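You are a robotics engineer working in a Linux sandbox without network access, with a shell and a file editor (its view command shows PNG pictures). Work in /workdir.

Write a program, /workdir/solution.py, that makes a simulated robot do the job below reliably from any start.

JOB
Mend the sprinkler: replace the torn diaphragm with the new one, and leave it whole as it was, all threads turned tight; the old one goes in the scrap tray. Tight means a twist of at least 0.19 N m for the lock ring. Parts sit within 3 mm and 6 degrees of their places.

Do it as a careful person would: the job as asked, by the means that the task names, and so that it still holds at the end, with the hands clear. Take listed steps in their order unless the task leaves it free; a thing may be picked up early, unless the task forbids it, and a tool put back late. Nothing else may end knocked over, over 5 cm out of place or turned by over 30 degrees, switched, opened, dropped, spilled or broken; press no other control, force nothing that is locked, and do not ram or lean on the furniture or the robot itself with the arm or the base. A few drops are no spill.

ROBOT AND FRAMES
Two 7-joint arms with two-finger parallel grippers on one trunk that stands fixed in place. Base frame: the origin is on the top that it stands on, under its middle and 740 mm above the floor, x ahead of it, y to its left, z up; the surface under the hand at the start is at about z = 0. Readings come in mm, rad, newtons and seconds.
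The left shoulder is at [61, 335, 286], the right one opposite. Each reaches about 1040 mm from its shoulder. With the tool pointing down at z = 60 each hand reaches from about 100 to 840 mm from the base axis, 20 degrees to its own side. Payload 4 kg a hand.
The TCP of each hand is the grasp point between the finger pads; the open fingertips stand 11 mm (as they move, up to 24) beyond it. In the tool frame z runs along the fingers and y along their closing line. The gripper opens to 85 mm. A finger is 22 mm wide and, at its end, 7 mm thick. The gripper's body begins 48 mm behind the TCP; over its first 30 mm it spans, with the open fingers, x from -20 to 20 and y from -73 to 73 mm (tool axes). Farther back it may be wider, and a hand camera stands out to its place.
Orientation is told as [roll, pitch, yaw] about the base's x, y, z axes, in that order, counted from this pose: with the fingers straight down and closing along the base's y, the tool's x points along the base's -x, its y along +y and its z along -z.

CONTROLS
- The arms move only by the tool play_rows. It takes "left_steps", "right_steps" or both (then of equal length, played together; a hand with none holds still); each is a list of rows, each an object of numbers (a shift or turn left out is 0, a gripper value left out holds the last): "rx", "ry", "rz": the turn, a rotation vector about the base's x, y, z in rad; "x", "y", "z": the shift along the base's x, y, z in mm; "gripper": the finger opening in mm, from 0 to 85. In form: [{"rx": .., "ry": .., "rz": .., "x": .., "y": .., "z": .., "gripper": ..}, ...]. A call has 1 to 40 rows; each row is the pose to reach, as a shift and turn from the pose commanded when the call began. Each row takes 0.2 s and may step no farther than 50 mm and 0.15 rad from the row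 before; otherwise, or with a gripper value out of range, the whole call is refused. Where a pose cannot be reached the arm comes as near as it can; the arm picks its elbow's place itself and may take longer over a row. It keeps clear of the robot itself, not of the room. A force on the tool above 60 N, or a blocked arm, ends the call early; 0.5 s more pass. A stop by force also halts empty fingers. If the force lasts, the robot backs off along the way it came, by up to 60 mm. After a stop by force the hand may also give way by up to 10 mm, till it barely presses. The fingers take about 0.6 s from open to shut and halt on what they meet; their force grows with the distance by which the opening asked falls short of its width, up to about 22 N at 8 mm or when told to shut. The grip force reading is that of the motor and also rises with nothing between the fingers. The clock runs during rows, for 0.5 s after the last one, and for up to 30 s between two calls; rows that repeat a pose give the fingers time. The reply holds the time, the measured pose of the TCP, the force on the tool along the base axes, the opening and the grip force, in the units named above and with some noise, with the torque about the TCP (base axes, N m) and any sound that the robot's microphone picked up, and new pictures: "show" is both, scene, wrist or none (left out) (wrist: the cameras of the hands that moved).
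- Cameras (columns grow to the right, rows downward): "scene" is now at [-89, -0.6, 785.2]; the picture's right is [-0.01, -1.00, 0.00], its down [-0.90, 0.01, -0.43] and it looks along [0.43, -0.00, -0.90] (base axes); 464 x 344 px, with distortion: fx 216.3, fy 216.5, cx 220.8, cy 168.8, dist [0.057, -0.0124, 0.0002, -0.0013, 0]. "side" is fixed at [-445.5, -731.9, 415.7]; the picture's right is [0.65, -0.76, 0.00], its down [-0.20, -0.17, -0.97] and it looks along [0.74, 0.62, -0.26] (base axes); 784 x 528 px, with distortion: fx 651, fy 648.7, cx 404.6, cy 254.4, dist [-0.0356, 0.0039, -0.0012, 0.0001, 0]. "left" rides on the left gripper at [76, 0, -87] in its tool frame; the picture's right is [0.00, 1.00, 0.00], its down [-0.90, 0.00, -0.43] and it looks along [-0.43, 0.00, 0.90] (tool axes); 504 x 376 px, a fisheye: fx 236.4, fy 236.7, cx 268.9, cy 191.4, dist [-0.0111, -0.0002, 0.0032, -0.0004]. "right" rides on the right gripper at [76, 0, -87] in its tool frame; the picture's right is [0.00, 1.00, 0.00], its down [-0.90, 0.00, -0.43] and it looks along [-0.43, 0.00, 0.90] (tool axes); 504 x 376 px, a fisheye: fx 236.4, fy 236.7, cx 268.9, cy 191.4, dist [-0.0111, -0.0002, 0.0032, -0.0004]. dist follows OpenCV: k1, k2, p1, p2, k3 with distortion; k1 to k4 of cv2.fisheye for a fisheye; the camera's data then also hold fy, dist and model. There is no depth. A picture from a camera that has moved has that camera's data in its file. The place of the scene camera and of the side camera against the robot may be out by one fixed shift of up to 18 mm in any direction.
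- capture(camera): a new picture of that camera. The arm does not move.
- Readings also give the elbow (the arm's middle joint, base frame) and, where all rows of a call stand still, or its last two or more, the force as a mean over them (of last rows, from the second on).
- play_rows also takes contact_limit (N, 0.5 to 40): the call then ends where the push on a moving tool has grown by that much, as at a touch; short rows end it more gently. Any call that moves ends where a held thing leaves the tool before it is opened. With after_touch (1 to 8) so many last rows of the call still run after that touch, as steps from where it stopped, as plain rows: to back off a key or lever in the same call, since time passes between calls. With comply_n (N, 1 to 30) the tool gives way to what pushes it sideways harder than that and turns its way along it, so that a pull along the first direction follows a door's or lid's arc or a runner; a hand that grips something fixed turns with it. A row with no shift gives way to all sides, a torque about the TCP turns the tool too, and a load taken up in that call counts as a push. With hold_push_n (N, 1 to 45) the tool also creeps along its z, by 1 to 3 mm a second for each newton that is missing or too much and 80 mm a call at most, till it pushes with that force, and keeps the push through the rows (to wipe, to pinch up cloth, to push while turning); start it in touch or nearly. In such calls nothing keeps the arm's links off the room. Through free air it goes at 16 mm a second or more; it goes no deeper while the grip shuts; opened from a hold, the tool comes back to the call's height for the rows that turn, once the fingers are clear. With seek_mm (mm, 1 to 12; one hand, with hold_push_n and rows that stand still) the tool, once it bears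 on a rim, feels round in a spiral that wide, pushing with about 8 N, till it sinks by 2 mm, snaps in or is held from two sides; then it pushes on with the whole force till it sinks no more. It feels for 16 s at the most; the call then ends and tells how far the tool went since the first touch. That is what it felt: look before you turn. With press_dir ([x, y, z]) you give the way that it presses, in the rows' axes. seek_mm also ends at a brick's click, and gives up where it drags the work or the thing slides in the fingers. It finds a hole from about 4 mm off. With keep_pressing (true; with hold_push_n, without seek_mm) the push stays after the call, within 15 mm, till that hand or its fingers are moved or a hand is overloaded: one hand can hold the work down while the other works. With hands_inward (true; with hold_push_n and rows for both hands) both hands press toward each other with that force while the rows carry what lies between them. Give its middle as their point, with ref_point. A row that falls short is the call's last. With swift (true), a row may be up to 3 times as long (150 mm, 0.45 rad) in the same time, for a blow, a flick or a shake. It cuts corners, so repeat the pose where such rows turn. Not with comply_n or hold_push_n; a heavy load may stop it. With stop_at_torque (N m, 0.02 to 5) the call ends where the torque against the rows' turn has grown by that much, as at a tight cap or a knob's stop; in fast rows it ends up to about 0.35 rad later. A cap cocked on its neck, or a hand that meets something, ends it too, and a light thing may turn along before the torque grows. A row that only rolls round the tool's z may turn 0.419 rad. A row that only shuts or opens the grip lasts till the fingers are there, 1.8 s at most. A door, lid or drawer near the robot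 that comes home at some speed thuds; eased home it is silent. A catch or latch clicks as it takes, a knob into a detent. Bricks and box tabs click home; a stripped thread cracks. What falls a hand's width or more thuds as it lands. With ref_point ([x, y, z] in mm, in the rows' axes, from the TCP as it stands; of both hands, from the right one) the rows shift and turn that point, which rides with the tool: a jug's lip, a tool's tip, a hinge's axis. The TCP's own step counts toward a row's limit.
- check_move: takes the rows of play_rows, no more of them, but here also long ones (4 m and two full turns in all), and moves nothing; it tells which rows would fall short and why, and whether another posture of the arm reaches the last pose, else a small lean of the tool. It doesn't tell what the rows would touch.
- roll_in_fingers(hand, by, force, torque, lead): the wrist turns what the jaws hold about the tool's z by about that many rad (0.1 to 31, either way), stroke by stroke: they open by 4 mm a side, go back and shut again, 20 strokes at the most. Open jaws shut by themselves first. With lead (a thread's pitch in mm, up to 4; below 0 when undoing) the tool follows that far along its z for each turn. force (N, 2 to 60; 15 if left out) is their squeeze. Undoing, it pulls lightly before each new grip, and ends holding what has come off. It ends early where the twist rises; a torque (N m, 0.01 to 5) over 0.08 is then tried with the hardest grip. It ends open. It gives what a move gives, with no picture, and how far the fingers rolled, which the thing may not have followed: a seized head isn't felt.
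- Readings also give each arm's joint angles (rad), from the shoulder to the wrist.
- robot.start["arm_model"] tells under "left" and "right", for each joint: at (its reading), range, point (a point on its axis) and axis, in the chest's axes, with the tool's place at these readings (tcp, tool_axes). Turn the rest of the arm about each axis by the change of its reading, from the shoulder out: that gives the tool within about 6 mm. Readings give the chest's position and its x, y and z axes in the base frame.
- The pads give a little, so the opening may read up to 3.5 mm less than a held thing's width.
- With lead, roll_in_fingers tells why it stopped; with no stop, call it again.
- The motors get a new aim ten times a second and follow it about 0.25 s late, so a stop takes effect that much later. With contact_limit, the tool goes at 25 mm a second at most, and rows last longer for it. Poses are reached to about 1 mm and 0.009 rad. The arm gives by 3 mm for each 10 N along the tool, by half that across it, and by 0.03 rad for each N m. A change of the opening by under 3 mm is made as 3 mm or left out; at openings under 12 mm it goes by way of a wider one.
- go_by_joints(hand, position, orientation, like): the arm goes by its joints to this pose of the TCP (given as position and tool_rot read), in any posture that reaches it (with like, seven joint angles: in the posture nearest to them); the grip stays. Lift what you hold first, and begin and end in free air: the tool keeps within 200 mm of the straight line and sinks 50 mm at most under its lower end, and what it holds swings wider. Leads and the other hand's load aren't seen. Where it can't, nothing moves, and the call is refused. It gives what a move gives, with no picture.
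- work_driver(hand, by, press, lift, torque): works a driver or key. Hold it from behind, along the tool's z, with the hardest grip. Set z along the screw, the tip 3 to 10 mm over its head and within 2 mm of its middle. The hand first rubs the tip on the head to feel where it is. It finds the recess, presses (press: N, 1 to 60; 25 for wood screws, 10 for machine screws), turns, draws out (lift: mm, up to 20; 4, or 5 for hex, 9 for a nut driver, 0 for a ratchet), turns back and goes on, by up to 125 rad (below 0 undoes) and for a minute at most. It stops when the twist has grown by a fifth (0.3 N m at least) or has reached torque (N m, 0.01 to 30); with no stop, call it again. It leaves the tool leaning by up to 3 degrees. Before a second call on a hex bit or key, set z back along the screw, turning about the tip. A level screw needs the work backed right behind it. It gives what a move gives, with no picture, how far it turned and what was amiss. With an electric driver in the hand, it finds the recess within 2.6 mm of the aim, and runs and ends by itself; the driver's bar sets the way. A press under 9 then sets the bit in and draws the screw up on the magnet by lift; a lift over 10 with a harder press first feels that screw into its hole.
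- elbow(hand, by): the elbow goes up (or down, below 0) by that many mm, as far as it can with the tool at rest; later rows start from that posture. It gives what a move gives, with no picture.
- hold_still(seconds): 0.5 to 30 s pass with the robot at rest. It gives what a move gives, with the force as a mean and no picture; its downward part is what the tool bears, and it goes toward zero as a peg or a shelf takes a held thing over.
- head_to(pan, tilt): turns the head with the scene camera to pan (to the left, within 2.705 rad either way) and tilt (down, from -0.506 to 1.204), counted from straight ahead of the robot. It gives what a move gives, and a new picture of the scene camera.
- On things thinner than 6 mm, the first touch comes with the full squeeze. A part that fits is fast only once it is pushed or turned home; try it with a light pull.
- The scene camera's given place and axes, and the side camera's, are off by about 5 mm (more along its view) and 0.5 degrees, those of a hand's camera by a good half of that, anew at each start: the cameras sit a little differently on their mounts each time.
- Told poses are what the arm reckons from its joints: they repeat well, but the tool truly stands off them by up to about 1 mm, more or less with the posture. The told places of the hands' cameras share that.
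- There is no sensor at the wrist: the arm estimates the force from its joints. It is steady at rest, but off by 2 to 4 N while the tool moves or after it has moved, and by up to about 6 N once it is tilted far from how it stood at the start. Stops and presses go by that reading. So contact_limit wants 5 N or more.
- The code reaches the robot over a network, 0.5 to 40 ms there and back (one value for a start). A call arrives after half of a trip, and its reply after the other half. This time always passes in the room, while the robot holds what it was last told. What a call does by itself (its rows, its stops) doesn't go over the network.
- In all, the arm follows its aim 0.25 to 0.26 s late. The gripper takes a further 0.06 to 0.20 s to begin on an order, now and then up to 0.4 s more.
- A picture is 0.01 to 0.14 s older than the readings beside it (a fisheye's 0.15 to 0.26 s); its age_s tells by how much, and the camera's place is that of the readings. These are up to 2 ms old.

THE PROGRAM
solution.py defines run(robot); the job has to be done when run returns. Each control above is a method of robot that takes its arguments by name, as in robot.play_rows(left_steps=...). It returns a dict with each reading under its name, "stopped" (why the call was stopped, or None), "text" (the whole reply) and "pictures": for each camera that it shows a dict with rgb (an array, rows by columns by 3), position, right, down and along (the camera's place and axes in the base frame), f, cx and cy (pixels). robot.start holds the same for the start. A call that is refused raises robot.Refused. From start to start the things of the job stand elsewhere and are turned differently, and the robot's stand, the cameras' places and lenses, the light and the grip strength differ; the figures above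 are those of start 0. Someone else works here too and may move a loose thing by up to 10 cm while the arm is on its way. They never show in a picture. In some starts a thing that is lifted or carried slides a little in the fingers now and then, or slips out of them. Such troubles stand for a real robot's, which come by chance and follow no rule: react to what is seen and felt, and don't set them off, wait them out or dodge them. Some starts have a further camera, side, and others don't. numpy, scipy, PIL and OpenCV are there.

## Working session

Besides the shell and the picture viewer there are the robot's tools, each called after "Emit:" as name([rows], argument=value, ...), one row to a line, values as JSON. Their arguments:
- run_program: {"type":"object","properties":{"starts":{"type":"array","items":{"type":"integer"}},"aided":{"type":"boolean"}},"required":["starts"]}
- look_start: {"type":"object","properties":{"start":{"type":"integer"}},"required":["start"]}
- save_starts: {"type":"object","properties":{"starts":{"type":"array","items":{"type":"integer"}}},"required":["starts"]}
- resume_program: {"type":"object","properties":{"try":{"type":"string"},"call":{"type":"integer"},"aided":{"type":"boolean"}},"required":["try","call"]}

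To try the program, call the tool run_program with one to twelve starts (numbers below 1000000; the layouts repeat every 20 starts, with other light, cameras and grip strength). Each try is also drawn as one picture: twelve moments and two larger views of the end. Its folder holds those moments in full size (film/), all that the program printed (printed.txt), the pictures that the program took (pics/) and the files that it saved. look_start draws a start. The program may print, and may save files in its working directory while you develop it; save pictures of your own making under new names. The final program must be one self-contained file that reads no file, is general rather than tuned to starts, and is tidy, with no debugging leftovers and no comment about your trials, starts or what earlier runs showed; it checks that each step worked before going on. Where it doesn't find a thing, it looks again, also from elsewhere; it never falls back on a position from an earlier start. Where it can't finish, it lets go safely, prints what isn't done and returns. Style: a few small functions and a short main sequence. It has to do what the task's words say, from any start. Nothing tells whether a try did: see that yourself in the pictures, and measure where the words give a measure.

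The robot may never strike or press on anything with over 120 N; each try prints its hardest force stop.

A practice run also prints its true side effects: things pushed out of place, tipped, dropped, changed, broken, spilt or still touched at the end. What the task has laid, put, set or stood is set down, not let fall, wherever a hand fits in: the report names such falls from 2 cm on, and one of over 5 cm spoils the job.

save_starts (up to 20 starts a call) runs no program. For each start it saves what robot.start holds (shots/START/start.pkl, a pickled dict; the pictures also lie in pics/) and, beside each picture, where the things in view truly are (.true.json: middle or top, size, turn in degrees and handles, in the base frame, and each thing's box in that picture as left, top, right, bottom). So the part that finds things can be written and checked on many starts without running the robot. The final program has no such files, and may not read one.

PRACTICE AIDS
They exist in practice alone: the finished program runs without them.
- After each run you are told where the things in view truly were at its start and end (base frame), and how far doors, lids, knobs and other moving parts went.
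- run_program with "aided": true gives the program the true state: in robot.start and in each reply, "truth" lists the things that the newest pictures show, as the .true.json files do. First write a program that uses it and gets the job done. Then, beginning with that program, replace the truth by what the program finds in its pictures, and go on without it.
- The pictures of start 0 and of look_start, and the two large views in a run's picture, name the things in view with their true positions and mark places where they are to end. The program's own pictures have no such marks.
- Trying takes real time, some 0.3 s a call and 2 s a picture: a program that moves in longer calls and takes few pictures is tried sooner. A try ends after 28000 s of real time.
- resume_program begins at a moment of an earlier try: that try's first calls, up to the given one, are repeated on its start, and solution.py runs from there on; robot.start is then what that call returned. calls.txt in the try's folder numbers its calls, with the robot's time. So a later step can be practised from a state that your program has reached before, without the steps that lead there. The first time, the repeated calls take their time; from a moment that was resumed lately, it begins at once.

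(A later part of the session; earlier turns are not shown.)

View /workdir/v/a.png

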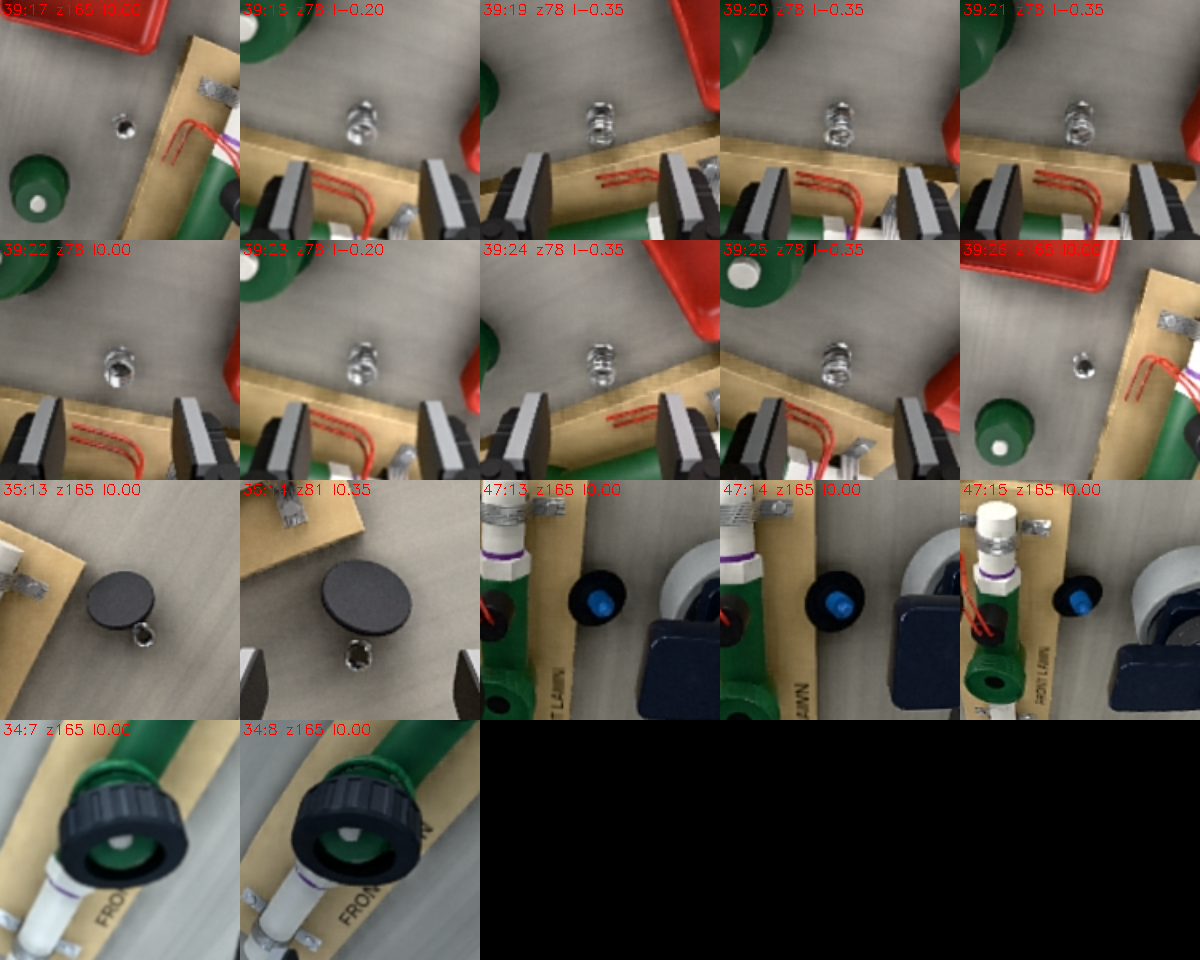

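```bash
cd /workdir; wc -l src/final.py; sed -n 1,330p src/final.py
```

```text
927 src/final.py
"""Mends the sprinkler valve: opens it, scraps the torn diaphragm, fits the new one and screws it shut.

A pose is the tool's (x, y, z, yaw, lean, roll) in the base frame, in mm and rad. A place is the middle of a foot.
Things are found by drawing their shapes into a camera's view and sliding the drawing over the picture.
"""
from contextlib import suppress
from dataclasses import dataclass
from itertools import cycle, islice, product, takewhile

import cv2
import numpy as np
from scipy.spatial.transform import Rotation

TRAVEL, PARK = 165.0, 400.0  # heights of the tool for carrying, and for passing over everything
LOOK = 70.0                  # height of the tool over a thing's middle for a close look
RISE = 3.0 / (2 * np.pi)     # of the lock ring on its thread, mm per rad
THREAD = 8.0                 # height of that thread
RIM = 62.0                   # height of a part that lies in the valve's mouth off its seat
SEEN = 0.35                  # the least score of a match where a thing is expected
LEAN = 0.35                  # of the hand, to reach a part where there is no room above it
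TIGHT = 0.5                  # twist to which the lock ring is turned, N m


class Unfinished(Exception):
    """The job cannot go on."""


class Blocked(Unfinished):
    """A move lacks room or reach; another one may do."""


class Lost(Exception):
    """A part is not where it was thought to be."""


# ---------------------------------------------------------------- geometry

def turned(yaw, pitch=0.0, roll=0.0):
    return Rotation.from_euler('xyz', [roll, pitch, yaw]).as_matrix()


def tool_axes(pose):
    return turned(*pose[3:]) @ np.diag([-1.0, 1.0, -1.0])


def over(at, z, yaw, lean=0.0):
    return np.array([at[0], at[1], z, yaw, lean, 0.0])


def backed(pose, distance):
    return np.r_[pose[:3] - distance * tool_axes(pose)[:, 2], pose[3:]]


def raised(pose, z=TRAVEL):
    """The pose drawn back to a height, where it leans no more than a little."""
    pose = np.r_[pose[:4], np.clip(pose[4], -LEAN, LEAN), pose[5]]
    return backed(pose, (z - pose[2]) / np.cos(pose[4]))


def apart(a, b):
    return np.hypot(a[0] - b[0], a[1] - b[1])


def in_valve(at):
    return at[2] > 40


def pivot(start, end, angle):
    """The point of the bench about which a turn by an angle takes start to end."""
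    turn = turned(angle)[:2, :2]
    return np.r_[np.linalg.solve(np.eye(2) - turn, end[:2] - turn @ start[:2]), 0]


def block(*spans, step=np.inf):
    """Points that fill a box, its corners included."""
    lines = [np.unique(np.linspace(low, high, int(np.ceil((high - low) / step - 1e-9).clip(1)) + 1))
             for low, high in spans]
    return np.stack(np.meshgrid(*lines), -1).reshape(-1, 3)


def places(step, near):
    """Places on the bench, the nearest first."""
    return sorted(block((0, 640), (-480, 480), (0, 0), step=step), key=lambda at: apart(at, near))


def box(centre, half, yaw=0.0, pitch=0.0):
    return np.array(centre, float), np.array(half, float), turned(yaw, pitch)


def gap(points, boxes):
    return np.min([np.linalg.norm(np.maximum(np.abs((points - centre) @ axes) - half, 0), axis=-1)
                   for centre, half, axes in boxes], 0)


def clearance(poses, opening, boxes):
    """For each pose, how far the fingers, the gripper and its camera stay from the boxes."""
    w = opening / 2
    hand = np.vstack([block(*spans, step=24) for spans in (
        ((-11, 11), (-w - 9, w + 9), (-10, 24)), ((-16, 16), (-w - 30, w + 30), (-35, -12)),
        ((-20, 20), (-73, 73), (-93, -45)), ((-38, 38), (-38, 38), (-190, -95)), ((-57, -38), (-18, 18), (-115, -78)),
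        ((60, 98), (-20, 20), (-115, -76)), ((38, 85), (-50, 50), (-172, -125)), ((-36, 36), (-36, 36), (-350, -210)))])
    return gap(np.array([hand @ tool_axes(pose).T + pose[:3] for pose in poses]), boxes).min(1)


# ---------------------------------------------------------------- shapes

def drum(radius, low, high):
    angles = np.linspace(0, 2 * np.pi, 36, endpoint=False)
    return np.vstack([np.c_[radius * np.cos(angles), radius * np.sin(angles), np.full(36, z)] for z in (low, high)])


def pipe(radius, start, end):
    return drum(radius, start, end)[:, ::-1] + [0, 0, 33]


def panel(left, right, low, high):
    return np.array([(across, 0.577 * z - 97, z) for across in (left, right) for z in (low, high)])


def diaphragm(rubber, stem, *marks):
    return [(drum(22, 0, 3), rubber), *marks, (drum(6, 3, 15), stem), (drum(4, 15, 22), stem)]


# What things look like: coloured convex solids, drawn in this order.
GREY, BLACK, WHITE = (150, 150, 145), (25, 25, 30), (220, 220, 215)
GREEN, RED, WOOD, BRASS = (35, 95, 55), (185, 55, 45), (185, 160, 110), (150, 120, 60)
RING = [(drum(29.5, 0, 20), (45, 45, 50)), (drum(19, 20, 20), BLACK)]
BONNET = [(drum(22, 0, 4), GREEN), (drum(18, 4, 30), GREEN), (drum(5, 37, 37), WHITE)]
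SPRING = [(drum(10, 0, 0), (130,) * 3), (drum(7, 0, 16), (145,) * 3), (drum(7, 16, 16), (165,) * 3),
          (drum(4, 16.1, 16.1), (60,) * 3)]
COILS = [(block((0, 0), (-10, 10), (-2, 18)) + [7, 0, 0], (135,) * 3), (block((0, 0), (-7, 7), (0, 16)), (115,) * 3)] + \
        [(block((-4, -4), (-5, 5), (z, z + 1.6)), (165,) * 3) for z in np.arange(0.8, 15, 3.2)]
NEW = diaphragm(BLACK, (35, 100, 185))
TORN = diaphragm((130, 127, 120), BRASS, (block((11, 15), (-10, 2), (3, 3)), BLACK),
                 *[(drum(5, 3, 3) + [x, y, 0], (140, 85, 30)) for x, y in ((-5.5, -13.5), (-12, 4), (8, 13.5))])
CAP = [(drum(30, 50, 70), BLACK), (drum(18, 70, 91), GREEN), (drum(5, 98, 98), WHITE)]
RING_ON_VALVE = [RING[0], (drum(18, 20, 33), GREEN), (drum(5, 40, 40), WHITE)]
VALVE = [(block((-160, 160), (-50, 50), (0, 12)), WOOD), (pipe(14, -155, 152), WHITE),
         (pipe(16, -58, 88), GREEN), (drum(14, 45, 78) + [70, 0, 0], BLACK)] + CAP
TRAY = [(block((-65, 65), (-50, 50), (0, 22)), RED)]
LEAFLET = [(panel(*edges), colour) for colour, *panels in (
    ((205, 205, 200), (-210, 210, 0, 265)), ((115, 115, 115), (-195, 46, 238, 257), (50, 178, 108, 124)),
    ((145, 160, 145), (-95, 195, 128, 158), (-185, -110, 15, 80)),
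    ((113, 108, 77), (-190, -110, 168, 192), (-85, 35, 52, 84), (54, 192, 40, 82)),
    ((50, 60, 60), (-66, -38, 168, 186), (132, 156, 168, 188), (-30, -6, 216, 234), (168, 194, 214, 236),
     (-128, -104, 104, 122), (-168, -132, 54, 80))) for edges in panels]

# What the hand has to keep clear of.
ROBOT_BULK = [box((-13, 0, 103), (87, 25, 13)), box((0, 0, 45), (48, 48, 45)), box((60, 330, 200), (60, 60, 200)),
              box((60, -330, 200), (60, 60, 200)), box((-77, 0, 432), (20, 20, 327), pitch=-0.24)]
VALVE_BULK = [box((0, 0, 6), (160, 50, 6)), box((0, 0, 25), (170, 24, 25)), box((0, 0, 49), (30, 30, 49)),
              box((85, 0, 50), (18, 18, 50)), box((127, 0, 14), (7, 36, 14)), box((-127, 0, 14), (7, 36, 14))]
TRAY_BULK = [box((63 * side, 0, 11), (2, 50, 11)) for side in (-1, 1)] + \
            [box((0, 48 * side, 11), (65, 2, 11)) for side in (-1, 1)]
LEAFLET_BULK = [box((0, -21, 133), (4, 210, 153), np.pi / 2, 0.523), box((0, 40, 65), (210, 60, 65))]


@dataclass(eq=False)
class Thing:
    name: str
    solids: list
    bulk: list
    at: np.ndarray = None
    yaw: float = 0.0

    def boxes(self):
        axes = turned(self.yaw)
        return [(self.at + axes @ centre, half, axes @ own) for centre, half, own in self.bulk]


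class Rest:
    """A way for a part to lie: upright, or at a tilt toward +x with its waist over its place.

    It is gripped across width, with the tool at hold over the ground, and matched at the given grains.
    """

    def __init__(self, solids, width, hold=None, tilt=0.0, waist=0.0, grains=(1.2,)):
        solids = [((points - [0, 0, waist]) @ turned(0, tilt).T, colour) for points, colour in solids]
        low = min(points[:, 2].min() for points, _ in solids)
        self.solids = [(points - [0, 0, low], colour) for points, colour in solids]
        self.width, self.hold, self.tilt, self.grains = width, hold or 28 - width / 11, tilt, grains
        lopsided = any(apart(points.mean(0), (0, 0)) > 1 for points, _ in solids)
        self.headings = np.arange(24) * np.pi / 12 if lopsided else [0.0]

    def match(self, picture, at, span, heading):
        eye = (picture['position'] - at) @ turned(heading)
        solids = sorted(self.solids, key=lambda solid: -np.linalg.norm(solid[0].mean(0) - eye) * (0 < self.tilt < np.pi))
        ground, scores = {0: GREY, 4: RED, 12: WOOD}.get(at[2], GREEN), []
        for grain in self.grains:
            score, at, _ = match(picture, solids, at, 4 if scores else span, grain, heading, ground)
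            scores.append(score)
        return np.mean(scores), at, heading, self


class Part(Thing):
    """A round part whose foot sits at seat in the valve. Its first rest is the upright one.

    Where it lies loose, a match has to score sure.
    """

    def __init__(self, name, sure, seat, *rests):
        self.radius, _, self.height = np.vstack([points for points, _ in rests[0].solids]).max(0)
        bulk = box((0, 0, self.height / 2), (self.radius, self.radius, self.height / 2))
        super().__init__(name, rests[0].solids, [bulk])
        self.sure, self.seat, self.rests, self.rest, self.heading = sure, seat, rests, rests[0], 0.0
        self.leads = []  # the places that hunts for it have led to

    @property
    def fallen(self):
        return self.rest.tilt > 0

    def opening(self, at):
        return self.rest.width + (12 if in_valve(at) else 24)

    def along(self, yaw):
        """How well a hand at a yaw lines up with the way that the part has fallen, from -1 to 1."""
        return np.cos(yaw - self.heading) if self.rest.tilt < np.pi else -1.0

    def righting(self, yaw):
        """The lean at which a hand that gripped the fallen part at a yaw has turned it farthest toward upright."""
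        return self.along(yaw) ** 2 * (-0.75 if self.along(yaw) > 0 else 0.95)

    def match(self, picture, at, span):
        """Score, place, heading and rest of the best fit near a place; of like fits, the one that is expected."""
        rests = self.rests[:1] if in_valve(at) else self.rests
        return max((rest.match(picture, at, span, heading) for rest in rests for heading in rest.headings),
                   key=lambda found: found[0] + 0.03 * (found[3] is self.rest)
                   + 0.02 * np.sin(found[3].tilt) * np.cos(found[2] - self.heading))


class Ring(Part):
    def match(self, picture, at, span):
        if in_valve(at):
            return *match(picture, RING_ON_VALVE, at, span), self.rests[0]
        return super().match(picture, at, span)


class Spring(Part):
    def match(self, picture, at, span):
        """Its bare steel is found by the glitter, whichever way it lies; only then do the shapes count."""
        grey = np.float32(picture['rgb']).mean(2)
        glitter = cv2.GaussianBlur(np.abs(grey - cv2.GaussianBlur(grey, (0, 0), 2)), (0, 0), 2)
        rough, at, _ = match(dict(picture, rgb=np.dstack([-20 * glitter] * 3)), [(drum(7, 3, 12), BLACK)], at, span, 2.4)
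        score, *how = super().match(picture, at, 5)
        return (rough + score) / 2, *how


# ---------------------------------------------------------------- vision

def project(picture, points):
    x, y, z = ((points - picture['position']) @ np.array(picture[axis]) for axis in ('right', 'down', 'along'))
    k = picture['dist']
    if picture['model'] == 'fisheye':
        radius = np.hypot(x, y) + 1e-9
        angle = np.arctan2(radius, z)
        scale = angle * np.polyval([*k[::-1], 1], angle ** 2) / radius
    else:
        z = np.maximum(z, 1)
        scale = np.polyval([k[4], k[1], k[0], 1], np.minimum((x * x + y * y) / z ** 2, 3)) / z
    return np.float32(picture['cx'] + picture['f'] * x * scale), np.float32(picture['cy'] + picture['fy'] * y * scale)


def from_above(picture, centre, cells, grain):
    """The picture laid out on the level plane through centre, at grain mm a pixel."""
    steps = np.arange(-cells, cells + 1) * grain
    u, v = project(picture, np.stack(np.meshgrid(steps, steps, 0), -1)[:, :, 0] + centre)
    return np.float32(cv2.remap(picture['rgb'], u, v, cv2.INTER_LINEAR, borderMode=cv2.BORDER_REPLICATE))


def edges(image):
    contrasts = image @ np.float32([[0.33, 0.8, -0.3], [0.33, -0.8, -0.3], [0.33, 0.0, 0.6]])
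    return cv2.GaussianBlur(contrasts, (0, 0), 1.2) - cv2.GaussianBlur(contrasts, (0, 0), 4)


def drawing(eye, solids, at, grain, yaw, ground):
    """The solids as seen from eye, laid out like from_above: the plane's height, the drawing's edges and its mask."""
    corners = [points @ turned(yaw).T + at for points, _ in solids]
    level = np.vstack(corners)[:, 2].mean()
    outlines = [(eye + (points - eye) * (level - eye[2]) / (points[:, 2:] - eye[2]) - at)[:, :2] / grain
                for points in corners]
    half = int(np.abs(np.vstack(outlines)).max()) + 10
    canvas = np.full((8 * half + 4, 8 * half + 4, 4), (*ground, 0), np.uint8)
    for outline, (_, colour) in zip(outlines, solids):
        cv2.fillConvexPoly(canvas, cv2.convexHull(np.int32((outline + half) * 64 + 24.5)), (*colour, 255), shift=4)
    canvas = np.float32(cv2.resize(canvas, (2 * half + 1,) * 2, interpolation=cv2.INTER_AREA))
    return level, edges(canvas[..., :3]), cv2.dilate(canvas[..., 3], np.ones((13, 13))) / 255


def match(picture, solids, at, span, grain=1.2, yaw=0.0, ground=GREY):
    """Score (1 at best), place and yaw of the best fit of the solids within span of a place."""
    level, template, mask = drawing(np.array(picture['position']), solids, at, grain, yaw, ground)
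    reach = int(span / grain) + 2
    view = edges(from_above(picture, np.r_[at[:2], level], len(mask) // 2 + reach, grain))
    strength = np.sum(template ** 2 * mask[..., None])
    overlap = cv2.matchTemplate(view, template * mask[..., None], cv2.TM_CCORR)
    energy = cv2.matchTemplate((view ** 2).sum(2), mask, cv2.TM_CCORR)
    _, score, _, (i, j) = cv2.minMaxLoc((overlap / np.sqrt(strength * (energy + 0.1 * strength)))[1:-1, 1:-1])
    shift = [np.clip((c - a) / (2 * (2 * b - a - c) + 1e-9), -1, 1)
             for a, b, c in (overlap[j + 1, i:i + 3], overlap[j:j + 3, i + 1])]
    return score, at + np.r_[(np.array([i, j]) + 1 + shift - reach) * grain, 0], yaw


def ranked(matches):
    return sorted(matches, key=lambda found: -found[0])


def search(picture, solids, yaws, grain):
    """The best fit anywhere on the bench."""
    def refined(score, at, yaw):
        for step in (0.08, 0.03):
            score, at, yaw = ranked(match(picture, solids, at, 30, grain, yaw + k * step) for k in (-1, 0, 1))[0]
        return score, at, yaw
    rough = ranked(match(picture, solids, at, 85, grain, yaw)
                   for at in block((20, 660), (-400, 400), (0, 0), step=160) for yaw in yaws)
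    return ranked(refined(*found) for found in rough[:10])[0]


# ---------------------------------------------------------------- an arm

class Arm:
    def __init__(self, robot, side):
        self.robot, self.side, self.reply = robot, side, robot.start
        self.model = {key: np.array(value) for key, value in robot.start['arm_model'][side].items()}
        self.shoulder = self.model['point'][0]
        self.pose = self.measured(0.0)
        self.squint, self.drift = np.zeros((2, 3))  # how far off its camera sees: in the hand's axes, in the base's

    def read(self, name):
        return np.array(self.reply[f'{self.side}_{name}'])
```

```bash
cd /workdir; sed -n 330,640p src/final.py
```

```text
    def measured(self, yaw):
        """The pose as it reads, within half a turn of a yaw."""
        roll, lean, reading = self.read('tool_rot')
        return np.r_[self.read('position'), yaw + np.angle(np.exp(1j * (reading - yaw))), lean, roll]

    def bearing(self, at):
        return np.arctan2(at[1] - self.shoulder[1], at[0] - self.shoulder[0])

    def reaches(self, at, spare=0):
        """Whether the wrist gets above a place, or to where a pose needs it."""
        return 265 + spare < apart(backed(at, 310) if len(at) > 3 else at, self.shoulder) < 710 - spare

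    def allows(self, pose, boxes):
        """Whether the joints allow a pose, with the forearm clear of the boxes."""
        if abs(pose[4]) <= LEAN or not self.reaches(pose):
            return self.reaches(pose)
        (angles, points), (low, high) = self.posture(pose), self.model['range'].T
        return (np.all((low + 0.15 < angles) & (angles < high - 0.15))
                and gap(np.linspace(points[3], points[5], 12), boxes).min() > 90)

    def yaws(self, at):
        """The turns that the wrist allows over a place."""
        return self.bearing(at) + np.pi + 0.3 * self.model['axis'][0][2] + np.linspace(-2.4, 2.4, 33)

    def posture(self, pose):
        """The angles and places of the joints for a pose, with the elbow up and the wrist not wound round."""
        model, sense = self.model, self.model['axis'][0][2]
        bearing, free = self.bearing(pose), [0, 1, 3, 4, 5, 6]
        angles = np.array([sense * bearing, 0.6, -0.4, 1.7, 0.0, 0.85, sense * (pose[3] - bearing - np.pi)])
        step = np.ones(6)
        for _ in takewhile(lambda _: np.abs(step).max() > 1e-3, range(40)):
            turn, shift, axes, points = np.eye(3), np.array(self.robot.start['chest position']), [], []
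            for axis, point, angle in zip(model['axis'], model['point'], angles - model['at']):
                axes.append(turn @ axis)
                points.append(turn @ point + shift)
                turn = turn @ Rotation.from_rotvec(axis * angle).as_matrix()
                shift = points[-1] - turn @ point
            tcp = turn @ model['tcp'] + shift
            miss = np.r_[(pose[:3] - tcp) / 300,
                         Rotation.from_matrix(tool_axes(pose) @ model['tool_axes'] @ turn.T).as_rotvec()]
            slopes = np.c_[np.cross(axes, tcp - points) / 300, axes].T[:, free]
            step = np.linalg.solve(slopes.T @ slopes + 1e-4 * np.eye(6), slopes.T @ miss)
            angles[free] += step * min(1, 0.4 / (np.abs(step).max() + 1e-9))
        return angles, points

    def follow(self, reply, pose):
        """Notes where a call left the tool, and returns whether it was stopped on its way to pose."""
        self.reply, stopped = reply, reply['stopped']
        self.pose = self.measured((self.pose[3] + pose[3]) / 2) if stopped else np.array(pose, float)
        if stopped and 'left the tool' in stopped:
            self.release()
            raise Lost
        return bool(stopped)

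    def move(self, pose, step=45.0, **options):
        change = pose - self.pose
        if abs(change[3]) > 3:
            return self.move(self.pose + change / 2, step, **options) or self.move(pose, step, **options)
        count = int(max(np.linalg.norm(change[:3]) / step, np.linalg.norm(change[3:]) / 0.14)) + 1
        rows = []
        for share in np.arange(1, count + 1) / count:
            twist = Rotation.from_matrix(tool_axes(self.pose + share * change) @ tool_axes(self.pose).T).as_rotvec()
            rows.append(dict(zip(('x', 'y', 'z', 'rx', 'ry', 'rz'), np.r_[share * change[:3], twist].tolist())))
        return self.follow(self.robot.play_rows(**{f'{self.side}_steps': rows}, **options), pose)

    def go(self, pose, step=45.0):
        """A move through free air, which has to arrive."""
        if self.move(pose, step):
            raise Unfinished(f'the {self.side} arm was stopped')
        miss = np.linalg.norm(self.read('position') - pose[:3])
        if miss > 10:
            self.pose = self.measured(pose[3])
            raise Blocked(f'the {self.side} arm fell short')
        if miss > 1.2:
            self.pose[:3] = self.read('position')

    def go_by_joints(self, pose):
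        orientation = [0.0, float(pose[4]), float(np.angle(np.exp(1j * pose[3])))]
        if self.follow(self.robot.go_by_joints(hand=self.side, position=pose[:3].tolist(), orientation=orientation,
                                               like=self.posture(pose)[0].tolist()), pose):
            raise Unfinished(f'the {self.side} arm was stopped')

    def park(self):
        at = 330, np.copysign(600, self.shoulder[1])
        self.go_by_joints(over(at, PARK, self.bearing(at) + np.pi))

    def grip(self, opening):
        self.follow(self.robot.play_rows(**{f'{self.side}_steps': [{'gripper': float(opening)}] * 2}), self.pose)

    def release(self):
        self.grip(min(85, self.read('width') + 12))

    def clasp(self, width=None):
        """Shuts the fingers. They have to close on something, and on the width if one is given."""
        self.grip(0)
        if self.read('width') < 3 or width and abs(self.read('width') - width) > 4:
            self.release()
            raise Lost

    def picture(self):
        self.robot.hold_still(seconds=0.5)  # pictures lag behind the readings
        picture = dict(self.robot.capture(camera=self.side)['pictures'][self.side])
        picture['position'] = picture['position'] - turned(*self.pose[3:]) @ self.squint - self.drift
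        return picture


# ---------------------------------------------------------------- the bench: what stands where, and the ways between

class Bench:
    def __init__(self, robot):
        self.robot = robot
        self.arms = [Arm(robot, 'left'), Arm(robot, 'right')]  # the first one works on the valve
        self.busy = None                                       # the arm that is not parked
        self.held = None                                       # the part in its hand
        self.yaw = np.pi                                       # of the hand at the valve
        self.overview, self.head_error = None, np.zeros(3)
        self.gazes = cycle([(0.0, 1.1), (0.0, 1.0), (0.5, 1.0), (-0.5, 1.0), (0.0, 0.8), (0.0, 1.2)])
        self.valve = Thing('valve', VALVE, VALVE_BULK)
        self.tray = Thing('scrap tray', TRAY, TRAY_BULK)
        self.leaflet = Thing('leaflet', LEAFLET, LEAFLET_BULK)
        side, top = np.pi / 2, np.pi
        self.ring = Ring('lock ring', 0.58, 58, Rest(RING, 60, 22), Rest(RING + [(drum(27, 0, 0), BLACK)], 60, None, side, 10),
                         Rest([(drum(29.5, 0, 20), BLACK), (drum(17, 16, 16), (95,) * 3)], 60, None, top))
        self.bonnet = Part('bonnet', 0.44, 61, Rest(BONNET, 36, 35), Rest(BONNET, 36, None, 1.72, 20),
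                           Rest(BONNET[:2] + [(drum(9, 0, 0), BLACK)], 44, 35, top))
        self.spring = Spring('spring', 0.52, 73, Rest(SPRING, 14, 27), Rest(COILS, 14, None, side, 8, (2.0, 0.35)))
        self.torn = Part('torn diaphragm', 0.42, 58, Rest(TORN, 12, 29.5),
                         *[Rest(diaphragm((shade,) * 3, BRASS), 44, None, 2.37, 1.5) for shade in (125, 170)])
        self.new = Part('new diaphragm', 0.5, 58, Rest(NEW, 12, 29.5), Rest(NEW, 44, None, 2.37, 1.5))
        self.parts = [self.ring, self.bonnet, self.spring, self.torn, self.new]

    def placed(self):
        return [thing for thing in (self.valve, self.tray, self.leaflet, *self.parts) if thing.at is not None]

    def boxes(self, inside=None):
        """All that the hand keeps clear of, but for what it has to reach into at a place."""
        return ROBOT_BULK + [bulk for thing in self.placed() for bulk in thing.boxes()
                             if inside is None or thing in (self.tray, self.leaflet) or apart(thing.at, inside) > 25]

    def seat(self, part):
        return self.valve.at + [0, 0, part.seat]

    def floor(self, at):
        """The place on the valve's board, in the tray or on the bench under a point."""
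        for thing, half, z in ((self.valve, (160, 50), 12), (self.tray, (65, 50), 4)):
            if np.all(np.abs((at - thing.at) @ turned(thing.yaw))[:2] < half):
                return np.r_[at[:2], z]
        return np.r_[at[:2], 0]

    def stances(self, arm, part, at, lean=0.0, aside=0.0):
        """An arm's poses for holding a part at a place, and the room that each has on its way in."""
        z = at[2] + part.rest.hold - 18 + 11 * abs(lean)
        poses = [backed(over(at + aside * turned(yaw)[:, 0], z, yaw, lean), 18) for yaw in arm.yaws(at)]
        ways = np.linspace([backed(pose, 20) for pose in poses], [raised(pose) for pose in poses], 5)
        boxes = self.boxes(at)
        room = np.min([clearance(stage, part.opening(at), boxes) for stage in (poses, *ways)], 0)
        return poses, room * [free > 3 and arm.allows(pose, boxes) and arm.reaches(raised(pose))
                              for pose, free in zip(poses, room)]

    def stance(self, arms, part, at, leans=(0.0, 0.2, -0.2, LEAN, -LEAN)):
        """The arm and pose for holding a part at a place: the first arm and upright, as far as there is room."""
        options, liked = [], part.yaw if at is part.at and part.yaw else self.yaw
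        for lean, arm in product(leans, [arm for arm in arms if arm.reaches(at)]):
            poses, room = self.stances(arm, part, at, lean)
            best = np.argmax(np.minimum(room, 20) + 5 * np.minimum(room, 10) - 3 * np.abs(arm.yaws(at) - liked))
            options.append((room[best], arm, poses[best]))
            if room[best] > 8:
                break
        if not options or ranked(options)[0][0] < 3:
            raise Blocked(f'no room for a hand at the {part.name}')
        return ranked(options)[0][1:]

    def fallen_stance(self, arms, part):
        """The arm and pose for gripping a fallen part so that it can be turned well toward upright."""
        options, leans = [], (0.0, LEAN, -LEAN) + (0.6, -0.6) * (part.rest.tilt > 2)
        for lean, aside, arm in product(leans, (0, 8, -8), arms):
            for pose, room in zip(*self.stances(arm, part, part.at, lean, aside)):
                turn = (lean - part.righting(pose[3])) * part.along(pose[3])
                if room > 3:
                    options.append((turn + min(room, 10) / 20 - abs(aside) / 8 - 0.3 * arms.index(arm), arm, pose))
        if not options:
            raise Blocked(f'no room for a hand at the {part.name}')
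        return ranked(options)[0][1:]

    def swing(self, arm, part, at, yaw):
        """The lowest and the highest yaw to which the upright hand can turn round a part."""
        yaws, room = arm.yaws(at), self.stances(arm, part, at)[1]
        blocked = yaws[room < 10]
        return (min(yaw, max(yaw - 1.5, yaws[0], *blocked[blocked < yaw] + 0.15)),
                max(yaw, min(yaw + 1.5, yaws[-1], *blocked[blocked > yaw] - 0.15)))

    def spots(self, part, arms):
        """Bare places for a part that the arms can use; roomy ones near the valve and well within reach first."""
        grid = np.array(places(20, self.valve.at))
        gaps = gap(grid, self.boxes()) - part.radius
        awkward = [apart(at, self.valve.at) + 4 * max(0, 50 - free) + 2 * max(0, 120 - at[0])
                   + 120 * sum(not arm.reaches(at, 80) for arm in arms) for at, free in zip(grid, gaps)]
        offered = []
        for at in grid[[k for k in np.argsort(awkward) if gaps[k] > 20]]:
            if (all(apart(at, other) > 70 for other in offered) and self.floor(at)[2] == 0
                    and all(arm.reaches(at, 25) for arm in arms)
                    and np.abs(edges(from_above(self.overview, at + self.head_error, 8, 4))).max() < 25
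                    and all(self.stances(arm, part, at)[1].max() > 20 for arm in arms)):
                offered.append(at)
                yield at

    def passable(self, arm, *stops):
        """Whether the hand can go straight from stop to stop."""
        poses = np.vstack([np.linspace(a, b, int(apart(a, b) / 25 + abs(a[3] - b[3]) / 0.2) + 4)
                           for a, b in zip(stops, stops[1:])])
        if not all(arm.reaches(pose, -10) for pose in poses):
            return False
        room = clearance(poses, arm.read('width'), self.boxes())
        return room.min() > min(20, 0.7 * room[0], 0.7 * room[-1])

    def route(self, arm, goal):
        """The stops on the way to a pose at the height for carrying."""
        start = arm.pose
        if self.passable(arm, start, goal):
            return [goal]
        for at in sorted(places(40, goal), key=lambda at: apart(at, start) + apart(at, goal)):
            for yaw in np.clip([(start[3] + goal[3]) / 2, start[3], goal[3]], *arm.yaws(at)[[0, -1]]):
                if arm.reaches(at, 10) and self.passable(arm, start, over(at, TRAVEL, yaw), goal):
                    return [over(at, TRAVEL, yaw), goal]
        raise Blocked(f'no way through for the {arm.side} arm')

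    def door(self, arm, pose):
        """A pose near the given one from which the hand can rise above everything."""
        for at in places(40, pose):
            door = over(at, TRAVEL, np.clip(pose[3], *arm.yaws(at)[[0, -1]]))
            if (280 < apart(at, arm.shoulder) < 540 and self.passable(arm, pose, door)
                    and clearance(np.linspace(door, raised(door, PARK), 6), 85, self.boxes()).min() > 30):
                return door
        raise Blocked(f'no way out for the {arm.side} arm')

    def withdraw(self):
        arm = self.busy
        if arm:
            arm.go(raised(arm.pose))
            door = self.door(arm, arm.pose)
            arm.go(door)
            arm.go(raised(door, PARK))
            arm.park()
            self.busy = None

    def travel(self, arm, pose):
        """Takes the hand to the height for carrying, in line with a pose."""
        pose = raised(pose)
        if self.busy is not arm:
            self.withdraw()
            arm.go_by_joints(raised(self.door(arm, pose), PARK))
            self.busy = arm
        arm.go(raised(arm.pose))
        for stop in self.route(arm, pose):
            arm.go(stop)
        with suppress(self.robot.Refused):
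            arm.go_by_joints(pose)  # the same posture each time makes poses repeat


# ---------------------------------------------------------------- finding things

def clear_view(bench):
    for arm in bench.arms:
        arm.go(raised(arm.pose, PARK))
    for arm in bench.arms:
        arm.park()


def survey(bench):
    """Finds with the head camera what has no place yet."""
    bench.withdraw()
    for pan, tilt in islice(bench.gazes, 6):
        bench.robot.head_to(pan=pan, tilt=tilt)
        bench.robot.hold_still(seconds=0.5)
        picture = bench.robot.capture(camera='scene')['pictures']['scene']
        bench.overview = bench.overview or picture
        for thing, yaws, grain, sure in ((bench.valve, np.arange(0, 6.2, 0.26), 5, 0.6),
                                         (bench.tray, np.arange(0, 3.1, 0.26), 4, 0.5),
                                         (bench.leaflet, np.arange(-0.8, 0.9, 0.16), 9, 0.55),
                                         (bench.new, [0.0], 2.5, 0.68)):
            if thing.at is None:
                facing = bench.valve.yaw if thing is bench.leaflet else 0
                score, at, yaw = search(picture, thing.solids, np.add(yaws, facing), grain)
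                if score > sure:
                    thing.at, thing.yaw = at - bench.head_error, yaw
        missing = [thing.name for thing in (bench.valve, bench.tray, bench.leaflet) if thing.at is None]
        if not missing:
            return
    raise Unfinished('not seen: ' + ', '.join(missing))


def centre(bench):
    """Measures the valve's axis, and with it the errors of the cameras, from three turns of the hand above it."""
    for _ in range(5):
        bench.arms.sort(key=lambda arm: [not arm.reaches(thing.at) for thing in bench.placed() if thing is not bench.leaflet])
        arm, seat = bench.arms[0], bench.seat(bench.ring)
        bench.yaw = arm.yaws(seat).mean()
        bench.yaw = bench.stance([arm], bench.ring, seat, [0.0])[1][3]
        bench.travel(arm, over(seat, TRAVEL, bench.yaw))
        scores, seen, turns = [], [], []
        for yaw in (*bench.swing(arm, bench.ring, seat + [0, 0, 65], bench.yaw), bench.yaw):
            arm.go(over(seat, 75 + LOOK, yaw))
            score, at, _ = match(arm.picture(), CAP, bench.valve.at, 35)
            scores, seen, turns = scores + [score], seen + [*at[:2]], turns + [np.c_[np.eye(2), turned(yaw)[:2, :2]]]
        answer, misfit = np.linalg.lstsq(np.vstack(turns), seen, rcond=None)[:2]
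        if min(scores) < SEEN or misfit.sum() > 9:
            bench.valve.at = None
            survey(bench)
            continue
        shift = np.r_[answer[:2] - bench.valve.at[:2], 0]
```

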